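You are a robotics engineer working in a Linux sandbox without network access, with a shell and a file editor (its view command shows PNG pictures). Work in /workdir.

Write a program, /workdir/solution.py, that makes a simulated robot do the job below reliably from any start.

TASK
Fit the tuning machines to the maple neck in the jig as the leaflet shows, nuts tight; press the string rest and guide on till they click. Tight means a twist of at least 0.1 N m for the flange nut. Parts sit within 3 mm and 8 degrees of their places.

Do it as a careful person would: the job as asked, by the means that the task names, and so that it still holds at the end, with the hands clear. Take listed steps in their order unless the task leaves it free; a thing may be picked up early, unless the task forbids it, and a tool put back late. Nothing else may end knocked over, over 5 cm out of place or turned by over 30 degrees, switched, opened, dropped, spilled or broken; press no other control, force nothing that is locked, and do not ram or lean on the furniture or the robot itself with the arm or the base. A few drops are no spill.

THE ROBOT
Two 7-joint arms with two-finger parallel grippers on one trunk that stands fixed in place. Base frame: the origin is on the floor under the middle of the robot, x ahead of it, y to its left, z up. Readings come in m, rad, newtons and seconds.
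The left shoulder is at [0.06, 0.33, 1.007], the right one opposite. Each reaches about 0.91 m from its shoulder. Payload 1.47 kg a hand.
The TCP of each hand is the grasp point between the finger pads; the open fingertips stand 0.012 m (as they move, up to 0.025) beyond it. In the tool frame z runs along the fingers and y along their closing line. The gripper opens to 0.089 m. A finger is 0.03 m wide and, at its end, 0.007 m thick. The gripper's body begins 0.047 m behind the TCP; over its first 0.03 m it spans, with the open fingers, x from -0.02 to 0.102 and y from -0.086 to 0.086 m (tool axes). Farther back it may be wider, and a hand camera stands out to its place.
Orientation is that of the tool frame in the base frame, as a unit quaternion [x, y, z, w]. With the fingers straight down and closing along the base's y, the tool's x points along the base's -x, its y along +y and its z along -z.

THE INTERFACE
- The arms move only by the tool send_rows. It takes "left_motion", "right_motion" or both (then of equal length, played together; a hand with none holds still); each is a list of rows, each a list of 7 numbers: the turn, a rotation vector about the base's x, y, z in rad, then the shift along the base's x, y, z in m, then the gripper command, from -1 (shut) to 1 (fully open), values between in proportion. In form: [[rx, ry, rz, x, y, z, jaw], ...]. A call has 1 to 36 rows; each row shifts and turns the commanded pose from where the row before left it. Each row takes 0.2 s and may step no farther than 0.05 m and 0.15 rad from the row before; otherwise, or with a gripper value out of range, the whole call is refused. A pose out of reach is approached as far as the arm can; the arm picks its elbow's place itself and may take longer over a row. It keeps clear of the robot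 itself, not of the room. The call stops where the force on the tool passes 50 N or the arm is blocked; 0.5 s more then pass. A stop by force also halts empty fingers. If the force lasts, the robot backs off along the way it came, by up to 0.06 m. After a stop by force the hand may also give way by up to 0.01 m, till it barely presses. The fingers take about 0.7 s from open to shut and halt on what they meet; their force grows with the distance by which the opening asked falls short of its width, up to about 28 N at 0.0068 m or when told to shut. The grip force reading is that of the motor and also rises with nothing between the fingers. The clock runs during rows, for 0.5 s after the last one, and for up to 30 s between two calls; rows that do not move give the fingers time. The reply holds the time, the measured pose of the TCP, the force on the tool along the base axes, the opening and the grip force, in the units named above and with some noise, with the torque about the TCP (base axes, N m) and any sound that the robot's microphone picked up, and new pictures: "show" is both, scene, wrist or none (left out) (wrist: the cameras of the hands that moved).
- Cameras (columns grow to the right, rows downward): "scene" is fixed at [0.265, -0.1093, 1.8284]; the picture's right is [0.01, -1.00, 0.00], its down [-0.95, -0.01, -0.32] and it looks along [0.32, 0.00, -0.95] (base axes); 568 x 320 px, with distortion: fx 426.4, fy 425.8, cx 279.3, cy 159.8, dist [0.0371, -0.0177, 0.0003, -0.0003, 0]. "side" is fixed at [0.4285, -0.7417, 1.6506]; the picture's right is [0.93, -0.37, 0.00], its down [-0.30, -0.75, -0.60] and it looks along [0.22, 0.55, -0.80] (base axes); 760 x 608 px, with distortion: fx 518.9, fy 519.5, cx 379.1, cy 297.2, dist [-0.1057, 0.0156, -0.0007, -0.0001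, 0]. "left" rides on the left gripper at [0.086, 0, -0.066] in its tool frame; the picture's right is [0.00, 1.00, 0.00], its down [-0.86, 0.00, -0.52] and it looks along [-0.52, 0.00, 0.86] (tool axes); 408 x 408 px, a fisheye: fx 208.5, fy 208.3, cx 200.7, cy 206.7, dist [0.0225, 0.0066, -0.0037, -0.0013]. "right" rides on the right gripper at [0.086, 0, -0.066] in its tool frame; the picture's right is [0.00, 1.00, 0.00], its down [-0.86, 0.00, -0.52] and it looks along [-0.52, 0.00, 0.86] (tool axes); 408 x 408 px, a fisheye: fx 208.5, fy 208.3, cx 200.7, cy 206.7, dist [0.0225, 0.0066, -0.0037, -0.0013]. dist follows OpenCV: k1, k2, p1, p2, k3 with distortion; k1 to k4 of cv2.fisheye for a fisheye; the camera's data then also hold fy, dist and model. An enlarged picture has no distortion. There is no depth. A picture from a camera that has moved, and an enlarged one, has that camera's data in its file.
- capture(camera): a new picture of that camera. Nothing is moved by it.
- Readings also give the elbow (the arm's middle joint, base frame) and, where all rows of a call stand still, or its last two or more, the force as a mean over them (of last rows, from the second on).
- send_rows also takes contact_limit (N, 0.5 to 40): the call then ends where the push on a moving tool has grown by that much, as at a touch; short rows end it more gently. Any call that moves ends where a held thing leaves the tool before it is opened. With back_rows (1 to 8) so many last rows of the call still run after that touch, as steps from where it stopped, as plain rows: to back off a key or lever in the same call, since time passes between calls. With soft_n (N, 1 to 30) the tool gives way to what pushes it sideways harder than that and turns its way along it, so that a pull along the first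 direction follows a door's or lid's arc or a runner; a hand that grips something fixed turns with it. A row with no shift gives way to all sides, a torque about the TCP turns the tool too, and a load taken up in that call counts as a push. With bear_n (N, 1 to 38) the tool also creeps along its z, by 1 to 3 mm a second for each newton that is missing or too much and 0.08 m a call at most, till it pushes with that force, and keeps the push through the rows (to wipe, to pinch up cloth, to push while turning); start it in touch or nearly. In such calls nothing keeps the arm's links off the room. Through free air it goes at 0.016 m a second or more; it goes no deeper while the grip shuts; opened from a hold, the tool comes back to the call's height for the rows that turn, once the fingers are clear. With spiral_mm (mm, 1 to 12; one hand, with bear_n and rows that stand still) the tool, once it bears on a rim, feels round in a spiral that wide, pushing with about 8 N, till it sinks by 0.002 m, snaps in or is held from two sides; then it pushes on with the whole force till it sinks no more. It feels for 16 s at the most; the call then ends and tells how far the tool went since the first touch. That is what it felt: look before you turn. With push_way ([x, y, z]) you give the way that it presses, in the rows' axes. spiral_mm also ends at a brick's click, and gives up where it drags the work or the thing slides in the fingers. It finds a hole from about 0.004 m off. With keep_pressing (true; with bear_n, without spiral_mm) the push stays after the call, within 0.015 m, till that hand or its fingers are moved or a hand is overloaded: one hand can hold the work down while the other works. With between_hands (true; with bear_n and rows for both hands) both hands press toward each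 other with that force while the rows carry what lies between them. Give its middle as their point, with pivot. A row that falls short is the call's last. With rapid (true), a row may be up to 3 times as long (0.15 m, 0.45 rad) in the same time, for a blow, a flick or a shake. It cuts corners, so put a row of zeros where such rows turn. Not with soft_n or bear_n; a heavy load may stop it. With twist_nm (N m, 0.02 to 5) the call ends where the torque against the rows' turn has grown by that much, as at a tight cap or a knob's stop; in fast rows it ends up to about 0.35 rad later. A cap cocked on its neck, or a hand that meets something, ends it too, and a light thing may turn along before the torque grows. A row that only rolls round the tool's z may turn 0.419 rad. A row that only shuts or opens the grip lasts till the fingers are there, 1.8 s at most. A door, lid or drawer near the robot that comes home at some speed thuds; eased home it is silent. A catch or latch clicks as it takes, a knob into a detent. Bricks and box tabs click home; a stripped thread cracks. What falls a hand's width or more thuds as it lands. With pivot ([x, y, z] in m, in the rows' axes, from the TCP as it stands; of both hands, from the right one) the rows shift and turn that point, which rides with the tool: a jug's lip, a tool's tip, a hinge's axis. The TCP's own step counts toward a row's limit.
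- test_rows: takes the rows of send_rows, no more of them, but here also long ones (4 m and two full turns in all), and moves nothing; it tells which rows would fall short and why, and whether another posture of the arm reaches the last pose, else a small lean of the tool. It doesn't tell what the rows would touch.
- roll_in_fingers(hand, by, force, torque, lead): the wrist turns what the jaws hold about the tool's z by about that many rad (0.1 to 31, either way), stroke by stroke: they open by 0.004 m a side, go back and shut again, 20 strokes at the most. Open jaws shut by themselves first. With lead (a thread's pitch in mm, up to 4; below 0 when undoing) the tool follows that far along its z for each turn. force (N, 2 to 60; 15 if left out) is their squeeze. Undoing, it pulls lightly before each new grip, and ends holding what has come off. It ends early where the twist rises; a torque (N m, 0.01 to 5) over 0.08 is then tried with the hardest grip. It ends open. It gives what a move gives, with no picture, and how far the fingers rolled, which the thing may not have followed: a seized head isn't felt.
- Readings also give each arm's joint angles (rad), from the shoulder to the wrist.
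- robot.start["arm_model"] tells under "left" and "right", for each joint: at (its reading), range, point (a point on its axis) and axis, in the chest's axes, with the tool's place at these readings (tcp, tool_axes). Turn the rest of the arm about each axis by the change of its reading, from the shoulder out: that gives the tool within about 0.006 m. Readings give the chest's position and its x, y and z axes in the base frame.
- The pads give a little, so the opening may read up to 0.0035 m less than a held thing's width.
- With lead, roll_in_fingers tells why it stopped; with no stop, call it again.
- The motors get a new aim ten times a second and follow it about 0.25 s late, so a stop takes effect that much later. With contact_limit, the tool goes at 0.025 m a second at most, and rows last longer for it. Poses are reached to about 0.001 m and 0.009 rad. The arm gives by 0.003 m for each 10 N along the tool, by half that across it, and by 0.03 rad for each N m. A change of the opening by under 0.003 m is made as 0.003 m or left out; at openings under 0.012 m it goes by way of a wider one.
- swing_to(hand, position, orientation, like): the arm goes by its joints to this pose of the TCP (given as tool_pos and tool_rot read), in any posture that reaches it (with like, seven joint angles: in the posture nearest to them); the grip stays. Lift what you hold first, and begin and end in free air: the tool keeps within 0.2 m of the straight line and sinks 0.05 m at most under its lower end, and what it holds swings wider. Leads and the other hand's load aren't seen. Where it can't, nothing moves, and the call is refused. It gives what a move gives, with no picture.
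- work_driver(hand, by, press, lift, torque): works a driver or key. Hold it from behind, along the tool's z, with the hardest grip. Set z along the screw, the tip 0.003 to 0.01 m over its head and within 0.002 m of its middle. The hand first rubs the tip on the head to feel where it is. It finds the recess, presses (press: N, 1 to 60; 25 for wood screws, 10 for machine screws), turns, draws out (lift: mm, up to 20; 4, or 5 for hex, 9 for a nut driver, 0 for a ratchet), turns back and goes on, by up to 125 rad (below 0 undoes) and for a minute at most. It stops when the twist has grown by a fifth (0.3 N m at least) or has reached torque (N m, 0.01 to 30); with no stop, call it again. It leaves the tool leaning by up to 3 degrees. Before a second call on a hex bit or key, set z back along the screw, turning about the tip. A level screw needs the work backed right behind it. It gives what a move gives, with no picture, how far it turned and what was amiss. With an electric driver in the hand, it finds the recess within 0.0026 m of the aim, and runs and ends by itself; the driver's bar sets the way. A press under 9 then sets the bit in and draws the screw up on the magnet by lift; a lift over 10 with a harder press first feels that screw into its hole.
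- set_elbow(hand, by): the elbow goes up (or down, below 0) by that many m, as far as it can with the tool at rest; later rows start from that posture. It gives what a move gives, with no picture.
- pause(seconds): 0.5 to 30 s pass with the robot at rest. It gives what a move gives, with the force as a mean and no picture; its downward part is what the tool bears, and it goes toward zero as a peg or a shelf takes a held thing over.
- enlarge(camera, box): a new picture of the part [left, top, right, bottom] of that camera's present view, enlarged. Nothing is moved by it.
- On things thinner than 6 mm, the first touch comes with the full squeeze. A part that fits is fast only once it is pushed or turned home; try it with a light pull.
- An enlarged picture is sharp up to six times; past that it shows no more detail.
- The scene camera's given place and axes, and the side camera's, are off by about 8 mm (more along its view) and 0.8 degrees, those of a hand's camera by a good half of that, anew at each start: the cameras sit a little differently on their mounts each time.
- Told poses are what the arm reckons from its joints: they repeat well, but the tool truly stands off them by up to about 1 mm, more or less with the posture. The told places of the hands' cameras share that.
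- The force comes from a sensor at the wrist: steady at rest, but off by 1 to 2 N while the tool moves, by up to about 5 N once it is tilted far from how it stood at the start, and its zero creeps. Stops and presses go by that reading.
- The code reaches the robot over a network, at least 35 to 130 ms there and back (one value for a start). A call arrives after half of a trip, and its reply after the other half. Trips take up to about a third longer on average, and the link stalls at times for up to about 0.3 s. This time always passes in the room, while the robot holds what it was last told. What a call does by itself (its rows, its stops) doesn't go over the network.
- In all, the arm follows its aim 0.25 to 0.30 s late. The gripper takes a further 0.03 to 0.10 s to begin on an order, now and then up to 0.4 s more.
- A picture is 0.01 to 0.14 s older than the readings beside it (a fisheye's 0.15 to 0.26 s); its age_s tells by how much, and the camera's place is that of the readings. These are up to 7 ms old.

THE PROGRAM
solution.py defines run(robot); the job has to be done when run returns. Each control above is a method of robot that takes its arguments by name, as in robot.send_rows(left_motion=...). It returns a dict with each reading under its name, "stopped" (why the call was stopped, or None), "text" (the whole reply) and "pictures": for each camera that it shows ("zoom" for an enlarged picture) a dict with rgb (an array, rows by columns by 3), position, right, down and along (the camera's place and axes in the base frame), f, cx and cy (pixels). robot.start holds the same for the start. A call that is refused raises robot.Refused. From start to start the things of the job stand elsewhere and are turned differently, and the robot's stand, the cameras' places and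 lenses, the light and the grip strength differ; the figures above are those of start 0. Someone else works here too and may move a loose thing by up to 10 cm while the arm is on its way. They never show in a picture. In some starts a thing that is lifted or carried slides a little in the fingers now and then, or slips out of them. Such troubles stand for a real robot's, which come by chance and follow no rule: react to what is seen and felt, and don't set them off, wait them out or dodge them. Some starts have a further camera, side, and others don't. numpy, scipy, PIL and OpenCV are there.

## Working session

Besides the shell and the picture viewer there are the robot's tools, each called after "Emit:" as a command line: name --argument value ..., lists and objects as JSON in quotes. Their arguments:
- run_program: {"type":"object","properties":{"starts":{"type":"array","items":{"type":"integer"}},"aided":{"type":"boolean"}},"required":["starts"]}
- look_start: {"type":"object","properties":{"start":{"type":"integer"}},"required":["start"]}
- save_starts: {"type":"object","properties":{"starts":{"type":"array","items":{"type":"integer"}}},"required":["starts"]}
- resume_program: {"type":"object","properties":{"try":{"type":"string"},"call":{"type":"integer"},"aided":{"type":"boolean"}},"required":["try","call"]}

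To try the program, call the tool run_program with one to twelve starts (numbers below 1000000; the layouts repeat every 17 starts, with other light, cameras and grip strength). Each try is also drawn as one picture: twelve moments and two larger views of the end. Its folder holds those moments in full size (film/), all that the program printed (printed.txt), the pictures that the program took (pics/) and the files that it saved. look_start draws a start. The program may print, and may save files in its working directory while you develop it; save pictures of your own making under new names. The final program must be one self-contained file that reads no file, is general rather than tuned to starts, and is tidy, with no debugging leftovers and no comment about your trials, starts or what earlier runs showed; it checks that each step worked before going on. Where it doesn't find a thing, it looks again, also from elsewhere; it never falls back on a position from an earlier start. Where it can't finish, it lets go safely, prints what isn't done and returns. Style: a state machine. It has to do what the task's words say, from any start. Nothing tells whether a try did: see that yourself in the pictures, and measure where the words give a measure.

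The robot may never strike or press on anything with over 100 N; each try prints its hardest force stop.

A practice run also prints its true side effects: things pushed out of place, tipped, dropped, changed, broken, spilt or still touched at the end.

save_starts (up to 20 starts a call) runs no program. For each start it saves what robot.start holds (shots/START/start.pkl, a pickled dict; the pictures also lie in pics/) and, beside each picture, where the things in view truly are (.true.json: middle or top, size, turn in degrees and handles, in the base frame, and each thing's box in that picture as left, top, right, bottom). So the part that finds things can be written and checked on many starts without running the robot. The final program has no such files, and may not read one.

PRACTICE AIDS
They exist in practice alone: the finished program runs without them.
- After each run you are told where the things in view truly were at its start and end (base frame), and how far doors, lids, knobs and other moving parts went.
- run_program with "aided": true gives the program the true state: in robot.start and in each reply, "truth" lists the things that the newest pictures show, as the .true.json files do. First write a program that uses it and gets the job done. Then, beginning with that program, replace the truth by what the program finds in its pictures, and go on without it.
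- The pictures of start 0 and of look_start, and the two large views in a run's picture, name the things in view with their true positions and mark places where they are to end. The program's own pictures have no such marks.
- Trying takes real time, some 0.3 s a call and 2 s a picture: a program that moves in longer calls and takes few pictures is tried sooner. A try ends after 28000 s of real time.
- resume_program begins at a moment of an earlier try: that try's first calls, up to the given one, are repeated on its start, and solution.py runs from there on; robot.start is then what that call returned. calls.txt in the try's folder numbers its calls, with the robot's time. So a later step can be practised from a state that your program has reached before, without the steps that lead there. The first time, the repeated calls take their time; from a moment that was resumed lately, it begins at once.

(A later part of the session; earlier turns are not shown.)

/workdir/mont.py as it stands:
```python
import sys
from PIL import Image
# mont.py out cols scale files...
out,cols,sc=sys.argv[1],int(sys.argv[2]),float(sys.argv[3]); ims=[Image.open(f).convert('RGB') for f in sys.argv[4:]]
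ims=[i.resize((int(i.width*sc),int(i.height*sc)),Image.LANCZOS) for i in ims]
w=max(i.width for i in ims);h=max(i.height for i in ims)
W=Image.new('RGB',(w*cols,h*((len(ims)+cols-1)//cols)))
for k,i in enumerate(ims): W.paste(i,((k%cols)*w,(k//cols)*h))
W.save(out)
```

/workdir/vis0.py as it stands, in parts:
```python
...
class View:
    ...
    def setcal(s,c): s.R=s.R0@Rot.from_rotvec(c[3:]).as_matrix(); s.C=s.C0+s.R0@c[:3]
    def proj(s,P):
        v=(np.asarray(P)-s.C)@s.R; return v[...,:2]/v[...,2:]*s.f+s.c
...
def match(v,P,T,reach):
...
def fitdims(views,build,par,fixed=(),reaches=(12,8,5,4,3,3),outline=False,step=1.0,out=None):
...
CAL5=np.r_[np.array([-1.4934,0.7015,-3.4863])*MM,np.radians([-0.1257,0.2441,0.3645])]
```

```bash
cd /workdir/src; cat > 00_head.py <<'E'
"""Fits six tuning machines, their nuts, the string guide and the string rest to a guitar neck."""
import itertools

import cv2
import numpy as np
from scipy.optimize import least_squares
from scipy.spatial import ConvexHull
from scipy.spatial.transform import Rotation

MM = 1e-3
UP = np.array([0.0, 0.0, 1.0])


class Trouble(Exception):
    """A step cannot be finished."""


# ---------------------------------------------------------------- geometry

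def vec(x=0.0, y=0.0, z=0.0):
    """A vector given in millimetres."""
    return np.array([x, y, z], float) * MM


def turn(axis, degrees):
    return Rotation.from_euler(axis, degrees, degrees=True).as_matrix()


def rotvec(matrix):
    return Rotation.from_matrix(matrix).as_rotvec()


def wrap(degrees, period=360.0):
    return (degrees + period / 2) % period - period / 2


def heading(v):
    return np.degrees(np.arctan2(v[1], v[0]))


def norm(v):
    return np.linalg.norm(v, axis=-1)


class Pose:
    """A rigid placement; a @ b chains two, a(points) maps points."""

    def __init__(self, p=(0.0, 0.0, 0.0), R=np.eye(3)):
        self.p, self.R = np.array(p, float), np.array(R, float)

    def __call__(self, points):
        return np.asarray(points) @ self.R.T + self.p

    def __matmul__(self, other):
        return Pose(self(other.p), self.R @ other.R)

    def inverse(self):
        return Pose(-self.p @ self.R, self.R.T)

    def shifted(self, by):
        return Pose(self.p + by, self.R)

    def raised(self, by):
        return self.shifted(by * UP)

    def twisted(self, twist):
        """Shifted by twist[:3] and turned about its own origin by twist[3:], in outer axes."""
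        return Pose(self.p + twist[:3], Rotation.from_rotvec(twist[3:]).as_matrix() @ self.R)

    @property
    def yaw(self):
        return heading(self.R[:, 1]) - 90.0

    @property
    def tilt(self):
        return np.degrees(np.arccos(np.clip(self.R[2, 2], -1.0, 1.0)))


def upright(p, yaw=0.0):
    return Pose(p, turn('z', yaw))


def pointing(yaw, pitch=0.0):
    """Tool axes with the fingers down; a pitch above 0 leans the tool so that its camera rises."""
    return turn('z', yaw) @ turn('y', 180.0 + pitch)


E
cat > 10_shapes.py <<'E'
# ---------------------------------------------------------------- shapes (millimetres)

def box(x0, x1, y0, y1, z0, z1):
    return np.array(list(itertools.product((x0, x1), (y0, y1), (z0, z1))), float)


def lathe(profile, sides=24, phase=0.0):
    """The corners of a body of revolution about z, from (radius, height) pairs."""
    a = np.radians(phase) + np.arange(sides) * 2 * np.pi / sides
    return np.concatenate([np.c_[r * np.cos(a), r * np.sin(a), np.full(sides, z)] for r, z in profile])


def blocked(planes, points, rays, margin):
    """Which of the segments from points along rays pass through a convex solid."""
    gap = points @ planes[:, :3].T + planes[:, 3] + margin
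    rate = rays @ planes[:, :3].T
    rate[np.abs(rate) < 1e-12] = 1e-12
    t = -gap / rate
    return np.where(rate > 0, t, 1.0).min(1) > np.where(rate < 0, t, 0.0).max(1).clip(0.0)


def hull_planes(corners):
    return np.unique(ConvexHull(corners).equations.round(7), axis=0)


class Shape:
    """Convex solids and flat rims, kept as points along their edges."""

    def __init__(self, solids, rims=(), step=1.0, outline=False):
        self.outline = outline
        self.solids = [corners * MM for corners in solids]
        self.planes = [hull_planes(corners) for corners in self.solids]
        edges = []
        for index, corners in enumerate(self.solids):
            hull = ConvexHull(corners)
            normals = hull.equations[:, :3]
            for face, side in itertools.product(range(len(normals)), range(3)):
                other = hull.neighbors[face, side]
                bend = normals[face] @ normals[other]
                if other > face and bend < 0.9999:
                    a, b = corners[np.delete(hull.simplices[face], side)]
                    edges.append((a, b, normals[face], normals[other], index, bend < 0.88 and not outline))
        for rim in rims:
            edges += [(a * MM, b * MM, UP, UP, -1, True) for a, b in zip(rim[:-1], rim[1:])]
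        rows = []
        for a, b, *rest in edges:
            count = max(1, round(norm(b - a) / (step * MM)))
            rows += [(a + (b - a) * (i + 0.5) / count, (b - a) / norm(b - a), *rest) for i in range(count)]
        self.points, self.tangents, self.left, self.right, self.solid, self.crease = map(np.array, zip(*rows))

    def seen_from(self, eye):
        """Indices of the edge points that show from eye, which is given in the shape's frame."""
        rays = eye - self.points
        a, b = (rays * self.left).sum(1) > 0, (rays * self.right).sum(1) > 0
        shown = np.flatnonzero((a != b) | (self.crease & a & b))
        for index, planes in enumerate(self.planes):
            back = rays[shown] * (0.3 if self.outline else 0.0)
            hidden = blocked(planes, self.points[shown] - back, rays[shown] + back, -2e-5 if self.outline else 2e-5)
            shown = shown[~hidden | (self.solid[shown] == index)]
        return shown


def circle(radius, x=0.0, y=0.0, z=0.0):
    ring = lathe([(radius, z)], 32) + [x, y, 0.0]
    return np.r_[ring, ring[:1]]


# The jig's frame lies on its plate amid the nests, the neck's on the headstock amid the holes;
# y runs toward the headstock's end. A part's frame lies in the middle of its foot.
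POSTS = np.array([[x, y, 0.0] for y in (-40.0, 0.0, 40.0) for x in (24.0, -24.0)])
HOLE_RADIUS = 5.25
NEST_WALLS = [box(-14.5, -11.5, -14.5, 14.5, 0, 5.8), box(-11.5, 14.5, 11.5, 14.5, 0, 5.8),
              box(-11.5, 14.5, -14.5, -11.5, 0, 5.8), box(11.5, 14.5, 5.1, 11.5, 0, 5.8),
              box(11.5, 14.5, -11.5, -5.1, 0, 5.8)]
NESTS = Shape([(wall + [26.0, y, 0.0]) * [np.sign(x), 1, 1] for x, y, _ in POSTS for wall in NEST_WALLS],
              step=2.5, outline=True)
HOLES = Shape([], [circle(HOLE_RADIUS, x, y) for x, y, _ in POSTS])
TUNER = Shape([box(-10.6, 10.6, -8.7, 12.5, 0.2, 11.6),
               lathe([(4.35, 11.6), (4.35, 32.4), (3.3, 33.5)]),
               lathe([(3.1, 33.5), (3.1, 43.6), (2.05, 44.7)]),
               lathe([(1.75, 12.5), (1.75, 24.1)], 16)[:, [0, 2, 1]] + [0, 0, 6.6],
               np.array([[s * x, y, z] for s in (-1, 1) for z in (5.0, 9.2)
                         for x, y in ((4.7, 24.1), (9.55, 31.85), (6.9, 38.8))])])
NUT = Shape([lathe([(8.9, 0), (8.9, 1.0)]), lathe([(8.1, 1.0), (8.1, 8.1)], 6, 30)], [circle(4.85, z=8.1)], step=0.7)
GUIDE = Shape([lathe([(5.5, 0), (5.5, 9.0)]), lathe([(6.2, 9.0), (6.2, 10.5), (5.2, 11.4)])], step=0.7, outline=True)
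REST = Shape([box(-20.9, 20.9, -2.8, 2.8, -5.8, 5.8)], outline=True)


E
cat > 20_vision.py <<'E'
# ---------------------------------------------------------------- pictures

CAMERA_MOUNT = Pose([0.0864, 0.0, -0.0666], turn('y', -31.245) @ turn('z', 90.0))
FREE = np.eye(6)
SLIDING = FREE[:, [0, 1]]
PLANAR = FREE[:, [0, 1, 5]]
LEVEL = FREE[:, [0, 1, 2, 5]]


class Lens:
    """Maps between points in a camera's frame and pixels."""

    def __init__(self, data):
        self.f = np.array([data['f'], data.get('fy', data['f'])])
        self.centre = np.array([data['cx'], data['cy']])
        self.size = np.array(data['rgb'].shape[1::-1])
        self.bend = np.array(data['dist'], float) if data.get('model') == 'fisheye' else None

    def project(self, v):
        if self.bend is None:
            return v[..., :2] / np.maximum(v[..., 2:], 1e-6) * self.f + self.centre
        r = np.maximum(norm(v[..., :2]), 1e-12)
        angle = np.minimum(np.arctan2(r, v[..., 2]), 1.4)
        radius = angle * (1 + sum(k * angle ** (2 * i + 2) for i, k in enumerate(self.bend)))
        return v[..., :2] * (radius / r)[..., None] * self.f + self.centre

    def rays(self, pixels):
        """Directions through the pixels of an enlarged picture."""
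        flat = (np.asarray(pixels, float) - self.centre) / self.f
        return np.concatenate([flat, np.ones(flat.shape[:-1] + (1,))], -1)


class View:
    """A picture from a hand's camera, with the pose that the tool had."""

    def __init__(self, data, tcp, mount, opening):
        self.rgb, self.lens, self.opening = data['rgb'], Lens(data), opening
        axes = Rotation.from_matrix(np.array([data['right'], data['down'], data['along']]).T).as_matrix()
        self.tool = Pose(tcp, axes @ CAMERA_MOUNT.R.T)
        self.camera = self.tool @ mount
        self.tones = cv2.GaussianBlur(np.sqrt(self.rgb.astype(np.float32) / 255 + 0.01), (0, 0), 0.9)
        self.fingers = [hull_planes(self.tool(corners)) for corners in hand_solids(opening)]

    def project(self, points):
        return self.lens.project((np.asarray(points) - self.camera.p) @ self.camera.R)

    def on_plane(self, pixels, z):
        rays = self.lens.rays(pixels) @ self.camera.R.T
        return self.camera.p + rays * (z - self.camera.p[2]) / rays[..., 2:]

    def scale(self, point):
        """Pixels to the metre at that point."""
        return self.lens.f[0] / ((point - self.camera.p) @ self.camera.R[:, 2])

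    def shows(self, points):
        """Which points lie in the picture and are not behind the hand."""
        pixels = self.project(points)
        shown = ((pixels > 3) & (pixels < self.lens.size - 4)).all(-1)
        for planes in self.fingers:
            shown &= ~blocked(planes, points, self.camera.p - points, 0.0)
        return shown

    def sample(self, image, pixels):
        pixels = pixels.astype(np.float32)
        return cv2.remap(image, pixels[..., 0], pixels[..., 1], cv2.INTER_LINEAR, borderMode=cv2.BORDER_REPLICATE)

    def edges(self, shape, pose):
        """Indices, places and picture directions of those of a shape's edge points that show."""
        index = shape.seen_from(pose.inverse()(self.camera.p))
        index = index[self.shows(pose(shape.points[index]))]
        points = pose(shape.points[index])
        along = self.project(points + shape.tangents[index] @ pose.R.T * 1e-4) - self.project(points)
        return index, points, along / (norm(along)[:, None] + 1e-12)

    def snap(self, points, along, reach):
        """For each point the nearest clear edge across it: where it lies, its normal and its weight."""
        pixels, across = self.project(points), along[:, ::-1] * [-1, 1]
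        steps = np.arange(-reach - 1, reach + 1.01, 0.5)
        line = pixels[:, None] + across[:, None] * steps[:, None]
        tones = np.mean([self.sample(self.tones, line + k * along[:, None]) for k in (-2, 0, 2)], 0)
        slope = norm(tones[:, 2:] - tones[:, :-2])
        before, middle, after, steps = slope[:, :-2], slope[:, 1:-1], slope[:, 2:], steps[2:-2]
        merit = ((middle >= before) & (middle >= after)) * np.minimum(middle, 0.06) * np.exp(-(steps / reach) ** 2)
        pick = np.arange(len(points)), merit.argmax(1)
        curve = np.minimum(before[pick] - 2 * middle[pick] + after[pick], -1e-9)
        offset = steps[pick[1]] + np.clip(0.25 * (before[pick] - after[pick]) / curve, -0.5, 0.5)
        weight = np.minimum(middle[pick] / 0.04, 1.0) ** 2 * (merit[pick] > 0)
        return pixels + across * offset[:, None], across, weight


def finger_reach(opening):
    """How far the fingertips stand beyond the TCP at that opening."""
    return np.interp(opening / MM, (0, 8, 14, 30, 42, 55, 70, 89), (24.4, 25.0, 25.2, 25.0, 23.8, 21.9, 18.9, 12.1)) * MM


def hand_solids(opening):
    """The fingers, their links and the gripper's body, a little oversize, in the tool's frame."""
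    half, tip = opening / MM / 2, finger_reach(opening) / MM
    finger = [box(-15.5, 15.5, half - 0.3, half + 7.5, tip - 45, tip + 0.3),
              np.r_[box(-11, 11, half, half + 14, tip - 14, tip - 13), box(-11, 11, half, half + 17, tip - 45, tip - 44)],
              np.r_[box(-21, 21, half, half + 21, tip - 34, tip - 33), box(-21, 21, 5, half + 50, -50, -49)]]
    return [c * [1, side, 1] * MM for c in finger for side in (-1, 1)] + [box(-40, 35, -50, 50, -100, -45) * MM]


def refine(views, shape, pose, freedom, reaches=(6, 4, 3, 2)):
    """Moves a shape within its freedom till its edges lie on the pictures' edges."""
    for reach in reaches:
        matches = []
        for view in views:
            index, points, along = view.edges(shape, pose)
            if len(index):
                matches.append((view, shape.points[index], *view.snap(points, along, reach)))
        if not matches:
            break
        strength = np.concatenate([match[4] for match in matches])

        def misses(trial):
            return np.concatenate([((view.project(trial(points)) - found) * across).sum(1)
                                   for view, points, found, across, _ in matches])

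        for _ in range(4):
            miss = misses(pose)
            slopes = np.array([misses(pose.twisted(1e-5 * way)) - miss for way in freedom.T]).T / 1e-5
            weighted = slopes.T * strength / (1 + (miss / (0.3 * reach)) ** 2)
            damping = np.diag(1e6 * norm(freedom[:3].T) ** 2 + 100.0)
            pose = pose.twisted(-freedom @ np.linalg.solve(weighted @ slopes + damping, weighted @ miss))
    return pose


def support(views, shape, pose):
    """The share of a shape's showing edges that the pictures bear out."""
    votes = []
    for view in views:
        index, points, along = view.edges(shape, pose)
        if len(index):
            found, _, weight = view.snap(points, along, 4)
            slack = max(0.8, 0.2 * MM * view.scale(pose.p))
            votes.append(np.sqrt(weight) * np.exp(-0.5 * (norm(found - view.project(points)) / slack) ** 2))
    return float(np.concatenate(votes).mean()) if votes else 0.0


def search(view, shape, poses, radius, step=0.7 * MM, keep=3):
    """Slides a shape level about each of the poses and returns the places where it fits best."""
    tones = cv2.GaussianBlur(view.tones, (0, 0), max(0.5, 0.5 * step * view.scale(poses[0].p)))
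    gx, gy = cv2.Sobel(tones, cv2.CV_32F, 1, 0) / 8, cv2.Sobel(tones, cv2.CV_32F, 0, 1) / 8
    xx, xy, yy = (gx * gx).sum(2), (gx * gy).sum(2), (gy * gy).sum(2)
    field = np.dstack([xx - yy, 2 * xy]) / (xx + yy + 0.006 ** 2)[..., None]
    line = np.arange(-radius, radius + step / 2, step)
    grid = np.array([[x, y, 0.0] for x in line for y in line if np.hypot(x, y) <= radius + step / 2])
    found = []
    for pose in poses:
        index, points, along = view.edges(shape, pose)
        if len(index) < 20:
            continue
        few = slice(None, None, len(index) // 100 + 1)
        points, (tx, ty) = points[few], along[few].T
        seen = view.sample(field, view.project(grid[:, None] + points))
        merit = (seen[..., 0] * (ty * ty - tx * tx) - seen[..., 1] * 2 * tx * ty).mean(1)
        found.append((merit.max(), pose.shifted(grid[merit.argmax()])))
    return [pose for _, pose in sorted(found, key=lambda entry: -entry[0])[:keep]]


def locate(view, shape, poses, radius, freedom, keep=3):
    """The best fit of a shape near the poses, with its support."""
    fits = [refine([view], shape, pose, freedom) for pose in search(view, shape, poses, radius, keep=keep)]
    return max(((pose, support([view], shape, pose)) for pose in fits), key=lambda fit: fit[1], default=(poses[0], 0.0))


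E
cat > 30_arm.py <<'E'
# ---------------------------------------------------------------- arms

FULL_OPENING = 0.089
TIP = 25.1 * MM


class Arm:
    """One arm with its gripper and its camera."""

    def __init__(self, robot, side):
        self.robot, self.side, self.reading = robot, side, robot.start
        self.shoulder = np.array(robot.start['chest position']) + robot.start['arm_model'][side]['point'][0]
        self.lens = Lens(robot.start['pictures'][side])
        self.mount = CAMERA_MOUNT
        self.aim = self.pose
        self.jaw = float(np.clip(2 * self.opening / FULL_OPENING - 1, -1, 1))

    def read(self, name):
        return np.array(self.reading[f'{self.side}_{name}'], float)

    @property
    def pose(self):
        return Pose(self.read('tool_pos'), Rotation.from_quat(self.read('tool_rot')).as_matrix())

    @property
    def opening(self):
        return float(self.read('width'))

    def slack(self, pose):
        """How much farther out the arm could still reach than to that pose."""
        wrist = pose.p - 0.247 * pose.R[:, 2] - self.shoulder
        along = wrist @ pose.R[:, 2]
        return 0.647 - np.hypot(along, np.sqrt(max(wrist @ wrist - along ** 2, 0.0)) - 0.076)

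    def winding(self, pose):
        """How far the last joint stands from the middle of its range at that pose, in degrees."""
        return wrap(pose.yaw - heading(pose.p - self.shoulder) - 180.0)

    def reaches(self, pose, margin=6 * MM):
        return self.slack(pose) > margin and abs(self.winding(pose)) < 155.0

    def send(self, poses, hold=0, **options):
        """Plays the poses as rows; tells whether a stop ended them early."""
        poses = list(poses)
        poses += [poses[-1] if poses else self.aim] * hold
        for first in range(0, len(poses), 36):
            path = [self.aim] + poses[first:first + 36]
            rows = [[*rotvec(b.R @ a.R.T).tolist(), *(b.p - a.p).tolist(), self.jaw] for a, b in zip(path, path[1:])]
            self.reading = self.robot.send_rows(**{f'{self.side}_motion': rows}, **options)
            if self.reading['stopped']:
                self.resync()
                return True
            self.aim = path[-1]
        return False

    def resync(self):
        self.aim = self.pose

    def path(self, start, goal, step=0.04):
        """Poses along a straight line; the tool turns the way round that the last joint allows."""
        spin = wrap(goal.yaw - start.yaw)
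        if abs(spin) > 25.0:
            now = self.winding(start)
            if start is self.aim:
                joint = np.degrees(self.read('joint angles')[6]) * (1 if self.side == 'left' else -1)
                now = joint + wrap(now - joint)
            spin += 360.0 * round((self.winding(goal) - now - spin) / 360.0)
        lean = rotvec(start.R.T @ turn('z', -spin) @ goal.R)
        count = int(max(1, np.ceil(norm(goal.p - start.p) / step), np.ceil((abs(np.radians(spin)) + norm(lean)) / 0.145)))
        return [Pose(start.p + t * (goal.p - start.p), turn('z', t * spin) @ start.R @ Rotation.from_rotvec(t * lean).as_matrix())
                for t in np.arange(1, count + 1) / count]

    def move(self, *goals, step=0.04, hold=0, **options):
        poses = []
        for goal in goals:
            poses += self.path(poses[-1] if poses else self.aim, goal, step)
        return self.send(poses, hold, **options)

    def settle(self, goal, within=0.25 * MM, tries=8):
        """Brings the tool to rest within that distance, sideways, of the goal."""
        self.move(goal, hold=3)
        for attempt in range(tries):
            miss = self.pose.p - goal.p
            if norm(miss[:2]) < within:
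                return
            self.aim = self.aim.shifted(0.4 * (self.pose.p - self.aim.p))
            self.send([goal.raised(2 * MM), goal], hold=2)

    def grip(self, opening):
        """Drives the jaws to that opening, or onto what lies between them."""
        self.jaw = float(np.clip(2 * opening / FULL_OPENING - 1, -1, 1))
        self.send([], hold=2)
        return self.opening

    def wait(self, seconds=0.5):
        self.reading = self.robot.pause(seconds=seconds)

    def look(self, point=None, radius=0.0):
        """A whole picture, or one enlarged to that radius about a point."""
        if point is None:
            data = self.robot.capture(camera=self.side)['pictures'][self.side]
        else:
            camera = self.pose @ self.mount
            half = int(np.clip(self.lens.f[0] * radius / norm(point - camera.p), 34, 130))
            x, y = np.clip(self.lens.project(camera.inverse()(point)), half, self.lens.size - half).astype(int).tolist()
            data = self.robot.enlarge(camera=self.side, box=[x - half, y - half, x + half, y + half])['pictures']['zoom']
        return View(data, self.read('tool_pos'), self.mount, self.opening)

    def viewpoint(self, point, yaw, distance, angle, pitch=0.0):
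        """The tool's pose from which the camera sees a point that many degrees off the tool's axis."""
        R, a = pointing(yaw, pitch), np.radians(angle)
        return Pose(point - R @ (self.mount.p + distance * np.array([-np.sin(a), 0.0, np.cos(a)])), R)


E
cat > dbg.py <<'E'
# ---- development aids (not part of the final program)
import pickle, time
from PIL import Image
np.set_printoptions(precision=4, suppress=True, linewidth=170)
Pose.__repr__ = lambda s: '<%s yaw %.1f tilt %.1f>' % ((s.p * 1e3).round(1).tolist(), wrap(s.yaw), s.tilt)
_N = [0]
_view_init = View.__init__
def _vi(s, data, tcp, mount, opening):
    _view_init(s, data, tcp, mount, opening)
    if not globals().get('OFFLINE'):
        _N[0] += 1; s.n = _N[0]
        pickle.dump(({k: v for k, v in data.items() if k != 'rgb'}, tcp, mount.p, mount.R, opening), open('v%03d.pkl' % s.n, 'wb'))
        Image.fromarray(data['rgb']).save('v%03d.jpg' % s.n, quality=97, subsampling=0)
View.__init__ = _vi
def load(run, n):
    import glob
    f = glob.glob('/workdir/runs/%03d_*/v%03d.pkl' % (run, n))[0]
    data, tcp, p, R, o = pickle.load(open(f, 'rb')); data['rgb'] = np.array(Image.open(f[:-4] + '.jpg'))
    v = View(data, tcp, Pose(p, R), o); v.n = n
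    return v
def overlay(view, *fits, sc=1.5):
    im = cv2.resize((np.clip(view.rgb / 255., 0, 1) ** 0.7 * 255).astype(np.uint8), None, fx=sc, fy=sc, interpolation=cv2.INTER_CUBIC)
    for shape, pose in fits:
        for u in view.project(view.edges(shape, pose)[1]):
            cv2.circle(im, tuple(((u + .5) * sc * 16 - 8).astype(int).tolist()), 14, (255, 0, 255), -1, cv2.LINE_AA, 4)
    return im
def show(view, *fits):
    Image.fromarray(overlay(view, *fits)).save('o%03d.jpg' % view.n, quality=90)
def rep(a, t=''):
    r = a.reading
    extra = [l for l in r['text'].split('\n') if not l.startswith(('left', 'right', 'chest', 'clock'))]
    print(t, 't%.0f' % r['clock'], a.pose.__repr__().split(' tilt')[0], 'F', a.read('force').tolist(), 'T', a.read('wrist_torque').tolist(), 'w %.1f' % (a.opening * 1e3), a.read('gripper_force'), '|'.join(extra)[:TEXT], flush=True)
TEXT = 60
E
cd /workdir; cat > mk.sh <<'E'
#!/bin/bash
# mk.sh exp.py : development build
cat src/[0-8]*.py src/dbg.py "$@" > solution.py; python3 -c "import ast;ast.parse(open('solution.py').read())"; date
E
chmod +x mk.sh
cat > c5.py <<'E'
def setup5(robot):
    L,R=Arm(robot,'left'),Arm(robot,'right')
    L.mount=CAMERA_MOUNT@Pose(vec(-1.4934,0.7015,-3.4863),Rotation.from_rotvec(np.radians([-0.1257,0.2441,0.3645])).as_matrix())
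    L.mount=L.mount.shifted(vec(z=1.4))
    return L,R,upright(vec(569.1,8.9,774.0),-0.2)
E
cat > e6.py <<'E'
def run(robot):
    L,R,jig=setup5(robot)
    R.move(Pose([0.42,-0.35,1.02],pointing(-90)))
    T=[t for t in robot.start['truth'] if t['name']=='tuning machine']
    L.grip(0.022)
    for t,post,beta in zip(T,POSTS,(0,0,60,90,-90,45)):
        g=upright([*t['centre'][:2],0.759],t['yaw'])@Pose(vec(y=-15))
        nest=jig@upright(post*MM,-90*np.sign(post[0]))
        hold=Pose(vec(z=22)+TIP*UP,pointing(-90+beta))
        if not L.reaches(g@hold) or not L.reaches(nest@hold): hold=Pose(hold.p,pointing(-90+beta+50)); print('alt')
        L.move(Pose([*L.aim.p[:2],0.87],L.aim.R),(g@hold).raised(0.05),hold=4)
        v=L.look(g(vec(0,10,15)),0.04)
        g,s=locate(v,TUNER,[g@upright(vec(),a) for a in(-5,0,5)],4*MM,PLANAR); show(v,(TUNER,g)); print('tuner',g,s)
        L.settle((g@hold).raised(0.0),0.3*MM); rep(L,'at')
        L.grip(0); rep(L,'grip')
        inhand=L.pose.inverse()@g
        L.move(L.aim.raised(0.06),(nest@hold).raised(0.06),(nest@hold).raised(0.012),hold=4)
        v=L.look(nest(vec(0,8,20)),0.035)
        p0=v.tool@inhand
        p1=refine([v],TUNER,p0,PLANAR); p2=refine([v],TUNER,p1,FREE); show(v,(TUNER,p1),(NESTS,jig)); print(' inhand',p0,p1,p2,support([v],TUNER,p1))
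        inhand=v.tool.inverse()@p1
        goal=nest@inhand.inverse(); goal=Pose(nest.p+ (pointing(goal.yaw)@-inhand.p),pointing(goal.yaw))
        L.settle(goal.raised(7.5*MM)); rep(L,'above')
        L.move(goal.raised(-2*MM),step=0.002,contact_limit=3); rep(L,'down'); print('   depth',(L.pose.p-goal.p)*1e3)
        L.grip(0.02); L.move(L.aim.raised(0.05),hold=4)
        v=L.look(nest(vec(0,10,15)),0.035); p,s=locate(v,TUNER,[nest],3*MM,PLANAR); show(v,(TUNER,p)); print(' placed',nest.inverse()@p,s)
    L.move(L.aim.raised(0.05))
E
./mk.sh c5.py e6.py
```

```text
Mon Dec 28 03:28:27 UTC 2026
```

Emit:
run_program --starts '[5]' --aided true

```text
start 5: the program ran to its end; ended at 206 s after 126 calls; force stops 0; side effects: none; picture: runs/011_start5/film.png
truly, at the start (base frame, m): tuning machine middle [0.602, 0.326, 0.781], turned -84.0 degrees; tuning machine middle [0.605, 0.273, 0.781], turned 175.0 degrees; tuning machine middle [0.602, 0.19, 0.781], turned -87.0 degrees; tuning machine middle [0.532, 0.304, 0.781], turned -94.0 degrees; tuning machine middle [0.528, 0.235, 0.781], turned 35.0 degrees; tuning machine middle [0.513, 0.142, 0.781], turned 45.0 degrees; maple neck middle [0.437, -0.223, 0.784], turned -90.0 degrees; flange nut middle [0.463, 0.34, 0.763], turned -90.0 degrees; flange nut middle [0.463, 0.294, 0.763], turned -73.0 degrees; flange nut middle [0.468, 0.215, 0.763], turned -177.0 degrees; flange nut middle [0.417, 0.32, 0.763], turned -39.0 degrees; flange nut middle [0.417, 0.274, 0.763], turned -22.0 degrees; flange nut middle [0.417, 0.228, 0.763], turned -5.0 degrees; bone string rest middle [0.396, 0.128, 0.762], turned -174.0 degrees; string guide middle [0.437, 0.182, 0.765], turned -90.0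 degrees; neck kit board middle [0.515, -0.09, 0.76], turned -90.0 degrees
truly, at the end (base frame, m): tuning machine middle [0.609, -0.03, 0.796], turned -90.0 degrees; tuning machine middle [0.531, -0.03, 0.796], turned 90.0 degrees; tuning machine middle [0.609, 0.01, 0.796], turned -91.0 degrees; tuning machine middle [0.531, 0.01, 0.796], turned 91.0 degrees; tuning machine middle [0.609, 0.042, 0.799], turned -93.0 degrees; tuning machine middle [0.531, 0.05, 0.796], turned 89.0 degrees; maple neck middle [0.437, -0.223, 0.784], turned -90.0 degrees; flange nut middle [0.463, 0.34, 0.763], turned -90.0 degrees; flange nut middle [0.463, 0.294, 0.763], turned -73.0 degrees; flange nut middle [0.468, 0.215, 0.763], turned -177.0 degrees; flange nut middle [0.417, 0.32, 0.763], turned -39.0 degrees; flange nut middle [0.417, 0.274, 0.763], turned -22.0 degrees; flange nut middle [0.417, 0.228, 0.763], turned -5.0 degrees; bone string rest middle [0.396, 0.128, 0.762], turned -174.0 degrees; string guide middle [0.437, 0.182, 0.765], turned -90.0 degrees; neck kit board middle [0.515, -0.09, 0.76], turned -90.0 degrees
.8] yaw -120.1 F [0.1, -0.1, 0.1] T [0.02, -0.01, 0.01] w 8.7 23.2 stopped in row 3 (left hand): the force on the tool changed 
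   depth [0.0146 0.2724 5.901 ]
 placed <[-0.6, -0.1, 0.0] yaw -1.4 tilt 0.0> 0.581595823174855
tuner <[517.1, 304.7, 759.0] yaw -95.5 tilt 0.0> 0.5199241395882456
at t122 <[517.1, 304.8, 806.0] yaw -95.5 F [-0.1, -0.2, -0.2] T [0.03, -0.01, 0.0] w 20.0 0.1 
grip t123 <[517.1, 304.8, 806.0] yaw -95.5 F [0.1, -0.2, 0.0] T [0.02, 0.0, 0.0] w 8.7 22.5 
 inhand <[545.6, 10.3, 786.1] yaw 90.1 tilt 0.1> <[545.5, 10.5, 786.1] yaw 90.4 tilt 0.1> <[545.3, 12.4, 785.2] yaw 92.7 tilt 1.1> 0.5788678303995032
above t143 <[544.8, 8.5, 828.1] yaw 89.6 F [-0.1, -0.1, -0.5] T [0.01, -0.02, 0.0] w 8.7 22.8 
down t145 <[545.6, 8.5, 820.9] yaw 89.6 F [0.0, -0.1, 0.0] T [0.0, -0.01, 0.01] w 8.7 22.8 stopped in row 5 (left hand): the force on the tool changed 
   depth [ 0.2817 -0.2703 -0.0997]
 placed <[0.3, -0.3, 0.0] yaw 0.1 tilt 0.0> 0.5619801000887477
tuner <[537.2, 222.3, 759.0] yaw 36.9 tilt 0.0> 0.5408737396604407
at t157 <[537.0, 222.2, 805.7] yaw -143.3 F [-0.1, 0.1, -0.3] T [-0.01, -0.02, 0.01] w 19.7 0.0 
grip t158 <[537.0, 222.2, 805.7] yaw -143.3 F [0.0, -0.1, -0.2] T [0.0, 0.0, 0.01] w 8.7 23.8 
 inhand <[592.5, 49.5, 785.5] yaw -89.9 tilt 0.2> <[592.3, 49.4, 785.5] yaw -90.3 tilt 0.2> <[592.7, 51.5, 784.2] yaw -92.4 tilt 1.0> 0.5779500644357558
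above t177 <[593.6, 49.4, 827.6] yaw 89.9 F [-0.2, 0.1, -0.5] T [-0.01, -0.03, 0.01] w 8.7 22.8 
down t178 <[594.0, 48.9, 826.4] yaw 89.9 F [-0.1, 0.2, -0.1] T [-0.04, -0.05, 0.01] w 8.7 22.4 stopped in row 3 (left hand): the force on the tool changed 
   depth [ 0.5692 -0.181   5.6997]
 placed <[-1.7, 1.3, 0.0] yaw -2.3 tilt 0.0> 0.39333987521793173
alt
tuner <[523.3, 131.3, 759.0] yaw 45.5 tilt 0.0> 0.5664744462998472
at t189 <[523.5, 131.2, 805.8] yaw 50.6 F [-0.2, -0.1, -0.3] T [0.01, -0.04, 0.0] w 19.7 0.0 
grip t190 <[523.6, 131.2, 805.8] yaw 50.6 F [-0.2, 0.1, -0.4] T [-0.03, -0.04, 0.0] w 8.7 22.5 
 inhand <[544.8, 49.2, 786.2] yaw 89.8 tilt 0.4> <[544.8, 49.3, 786.2] yaw 90.1 tilt 0.4> <[544.6, 50.7, 784.7] yaw 90.4 tilt 0.9> 0.4606164534494664
above t200 <[545.3, 49.1, 828.5] yaw 94.9 F [-0.5, 0.0, -0.8] T [0.01, -0.08, 0.0] w 8.7 22.4 
down t202 <[545.6, 48.9, 820.7] yaw 94.9 F [0.0, 0.0, -0.1] T [-0.01, -0.05, 0.01] w 8.7 23.7 stopped in row 5 (left hand): the force on the tool changed 
   depth [ 0.1915 -0.1616 -0.1006]
 placed <[0.1, -0.3, 0.0] yaw -1.4 tilt 0.0> 0.5085602780685436
```

```bash
cd /workdir; d=runs/011_start5; grep -E 'depth|placed|inhand|tuner' $d/printed.txt | head -12 | cut -c1-170; python3 mont.py pics/m.png 4 0.7 $d/o00[1258].jpg $d/o01[1457].jpg
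```

```text
tuner <[587.2, 323.9, 759.0] yaw -84.3 tilt 0.0> 0.4814524422680476
 inhand <[593.0, -31.2, 786.5] yaw -90.3 tilt 0.6> <[592.9, -31.7, 786.5] yaw -90.0 tilt 0.6> <[592.2, -31.6, 786.8] yaw -90.1 tilt 1.5> 0.4788007410762242
   depth [ 0.3038  0.0048 -0.0991]
 placed <[-0.4, 0.2, 0.0] yaw -0.1 tilt 0.0> 0.5647873121627993
tuner <[605.8, 286.6, 759.0] yaw 174.8 tilt 0.0> 0.6014362912887895
 inhand <[544.8, -31.5, 786.3] yaw 89.7 tilt 0.3> <[545.1, -31.5, 786.3] yaw 89.6 tilt 0.3> <[545.6, -31.5, 786.6] yaw 89.7 tilt 1.9> 0.4921143285769749
   depth [ 0.0895  0.0274 -0.2005]
 placed <[0.1, 0.1, 0.0] yaw -0.2 tilt 0.0> 0.5627633495311354
tuner <[586.9, 188.4, 759.0] yaw -87.9 tilt 0.0> 0.5176322742445043
 inhand <[593.4, 9.7, 786.3] yaw -89.9 tilt 0.5> <[593.6, 9.8, 786.3] yaw -90.6 tilt 0.5> <[593.3, 8.8, 786.5] yaw -89.1 tilt 1.3> 0.5218582567829723
   depth [0.0146 0.2724 5.901 ]
 placed <[-0.6, -0.1, 0.0] yaw -1.4 tilt 0.0> 0.581595823174855
```

View /workdir/pics/m.png

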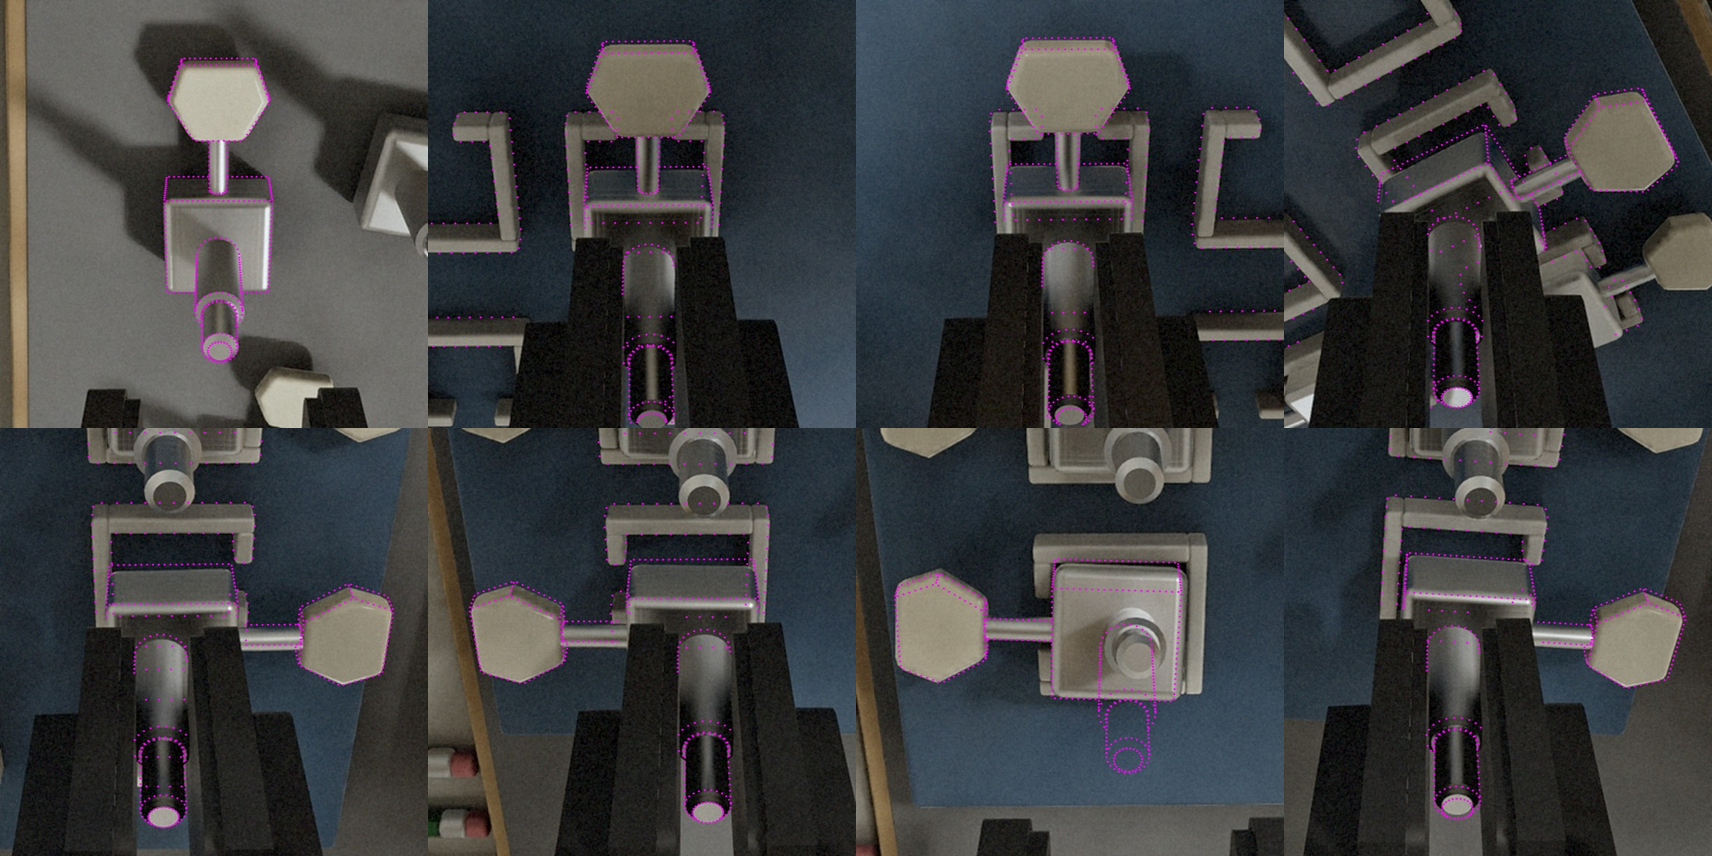

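```bash
cd /workdir; cat > dims2.py <<'E'
from vis0 import *
d='runs/008_start5/'
H=np.array([[a*0.024,b*0.040,0] for a in(-1,1) for b in(-1,0,1)])
Vs=[View(d+f'c{k}',np.zeros(6)) for k in range(7)]
for v in Vs:
    g=cv2.GaussianBlur(v.rgb[...,0].astype(np.float32),(0,0),0.7); bg=cv2.morphologyEx(g,cv2.MORPH_CLOSE,np.ones((51,51)))
    n,lab,st,ce=cv2.connectedComponentsWithStats((g<0.6*bg).astype(np.uint8))
    ok=[i for i in range(1,n) if 200<st[i,4]<2200 and st[i,4]>0.65*st[i,2]*st[i,3] and 0.55<st[i,2]/st[i,3]<1.7]
    P=v.back(ce[ok],0.785); D=np.linalg.norm(P[:,None]-(H+[0.436,0.009,0.785]),axis=2); v.uv=ce[ok][D.argmin(0)]; v.ok=D.min(0)<0.012
def res(x):
    for v in Vs: v.setcal(x[:6])
    return np.concatenate([((v.proj(Rot.from_euler('z',x[8]).apply(H)+[x[6],x[7],0.785])-v.uv)[v.ok]).ravel() for v in Vs])
s=least_squares(res,np.r_[np.zeros(6),0.436,0.009,0],x_scale=1e-3,loss='soft_l1'); print(s.x*1e3,np.sqrt(np.mean(s.fun**2)),len(s.fun))
CR=s.x[:6]
V=lambda *a:[View(d+n,CR) for n in a]
def cr(p): return [box(-p['o'],p['o'],-p['l'],p['l'],0,p['h']),box(p['i'],p['o'],-p['l'],p['l'],p['h'],p['H']),box(-p['o'],-p['i'],-p['l'],p['l'],p['h'],p['H'])]
print(V('k0')[0].back([[120,1074-816],[326,1074-816],[76,1074-816],[364,1074-816]],0.793),V('k1')[0].back([[553-408,945-816],[712-408,945-816]],0.793))
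fitdims(V('k0','k1','k2'),cr,dict(x=570,y=-490,z=774,yaw=0,o=41,i=29,l=15,h=11,H=19),fixed=('z',),reaches=(25,20,15,10,8,5,3),out='pics/d0.png')
e0,e1,e2=V('e0','e1','e2')
print('heel',e0.back([[112,1505-1224],[331,1505-1224],[93,1265-1224],[373,1265-1224],[230,1298-1224],[226,1409-1224]],0.795))
V=lambda *a:[View(d+n,CAL5+[0,0,0,0,0,0]) for n in a]
def slot(p): return [box(-p['a'],p['a'],p['y0'],p['y1'],p['z0'],p['z1']),box(-p['b'],p['b'],p['y2']-15,p['y2'],p['z0'],p['z2'])]
s3=V('s3')[0]; print(s3.back([[1310-1224,540-408],[1347-1224,538-408],[1375-1224,538-408],[1331-1224,768-408],[1362-1224,766-408],[1387-1224,766-408]],0.796)-[0.4364,0.0095,0])
fitdims(V('s0','s1','s2','s3'),slot,dict(x=436.4,y=9.5,z=786.5,yaw=-0.15,a=21,b=21.5,y0=-89,y1=-85,y2=-95,z0=4,z1=9,z2=10),fixed=('x','y','z','yaw'),reaches=(15,10,8,5,3),out='pics/d1.png')
E
python3 dims2.py;  python3 mont.py pics/m.png 1 0.8 pics/d0.png pics/d1.png
```

```text
[ -6.7125  -0.8872   3.9057  -1.6356  -3.1106  -1.7989 437.0519   9.9073   0.1711] 0.26640903693101403 84
[[ 0.6009 -0.4696  0.793 ]
 [ 0.536  -0.47    0.793 ]
 [ 0.6148 -0.4695  0.793 ]
 [ 0.5241 -0.4701  0.793 ]] [[ 0.6011 -0.4698  0.793 ]
 [ 0.6011 -0.5108  0.793 ]]
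{'x': 569.82, 'y': -489.98, 'z': 774.0, 'yaw': -0.08, 'o': 44.75, 'i': 31.29, 'l': 19.72, 'h': 12.54, 'H': 19.35} med 0.74
heel [[ 0.4083 -0.5353  0.795 ]
 [ 0.4653 -0.5352  0.795 ]
 [ 0.4096 -0.472   0.795 ]
 [ 0.4649 -0.4719  0.795 ]
 [ 0.4369 -0.4788  0.795 ]
 [ 0.437  -0.5056  0.795 ]]
[[-0.0209 -0.1013  0.796 ]
 [-0.0212 -0.0941  0.796 ]
 [-0.0211 -0.0887  0.796 ]
 [ 0.0212 -0.102   0.796 ]
 [ 0.0208 -0.0945  0.796 ]
 [ 0.0208 -0.0885  0.796 ]]
{'x': 436.4, 'y': 9.5, 'z': 786.5, 'yaw': -0.15, 'a': 21.04, 'b': 21.91, 'y0': -88.77, 'y1': -88.36, 'y2': -94.52, 'z0': 8.09, 'z1': 7.97, 'z2': 8.83} med 0.34
```

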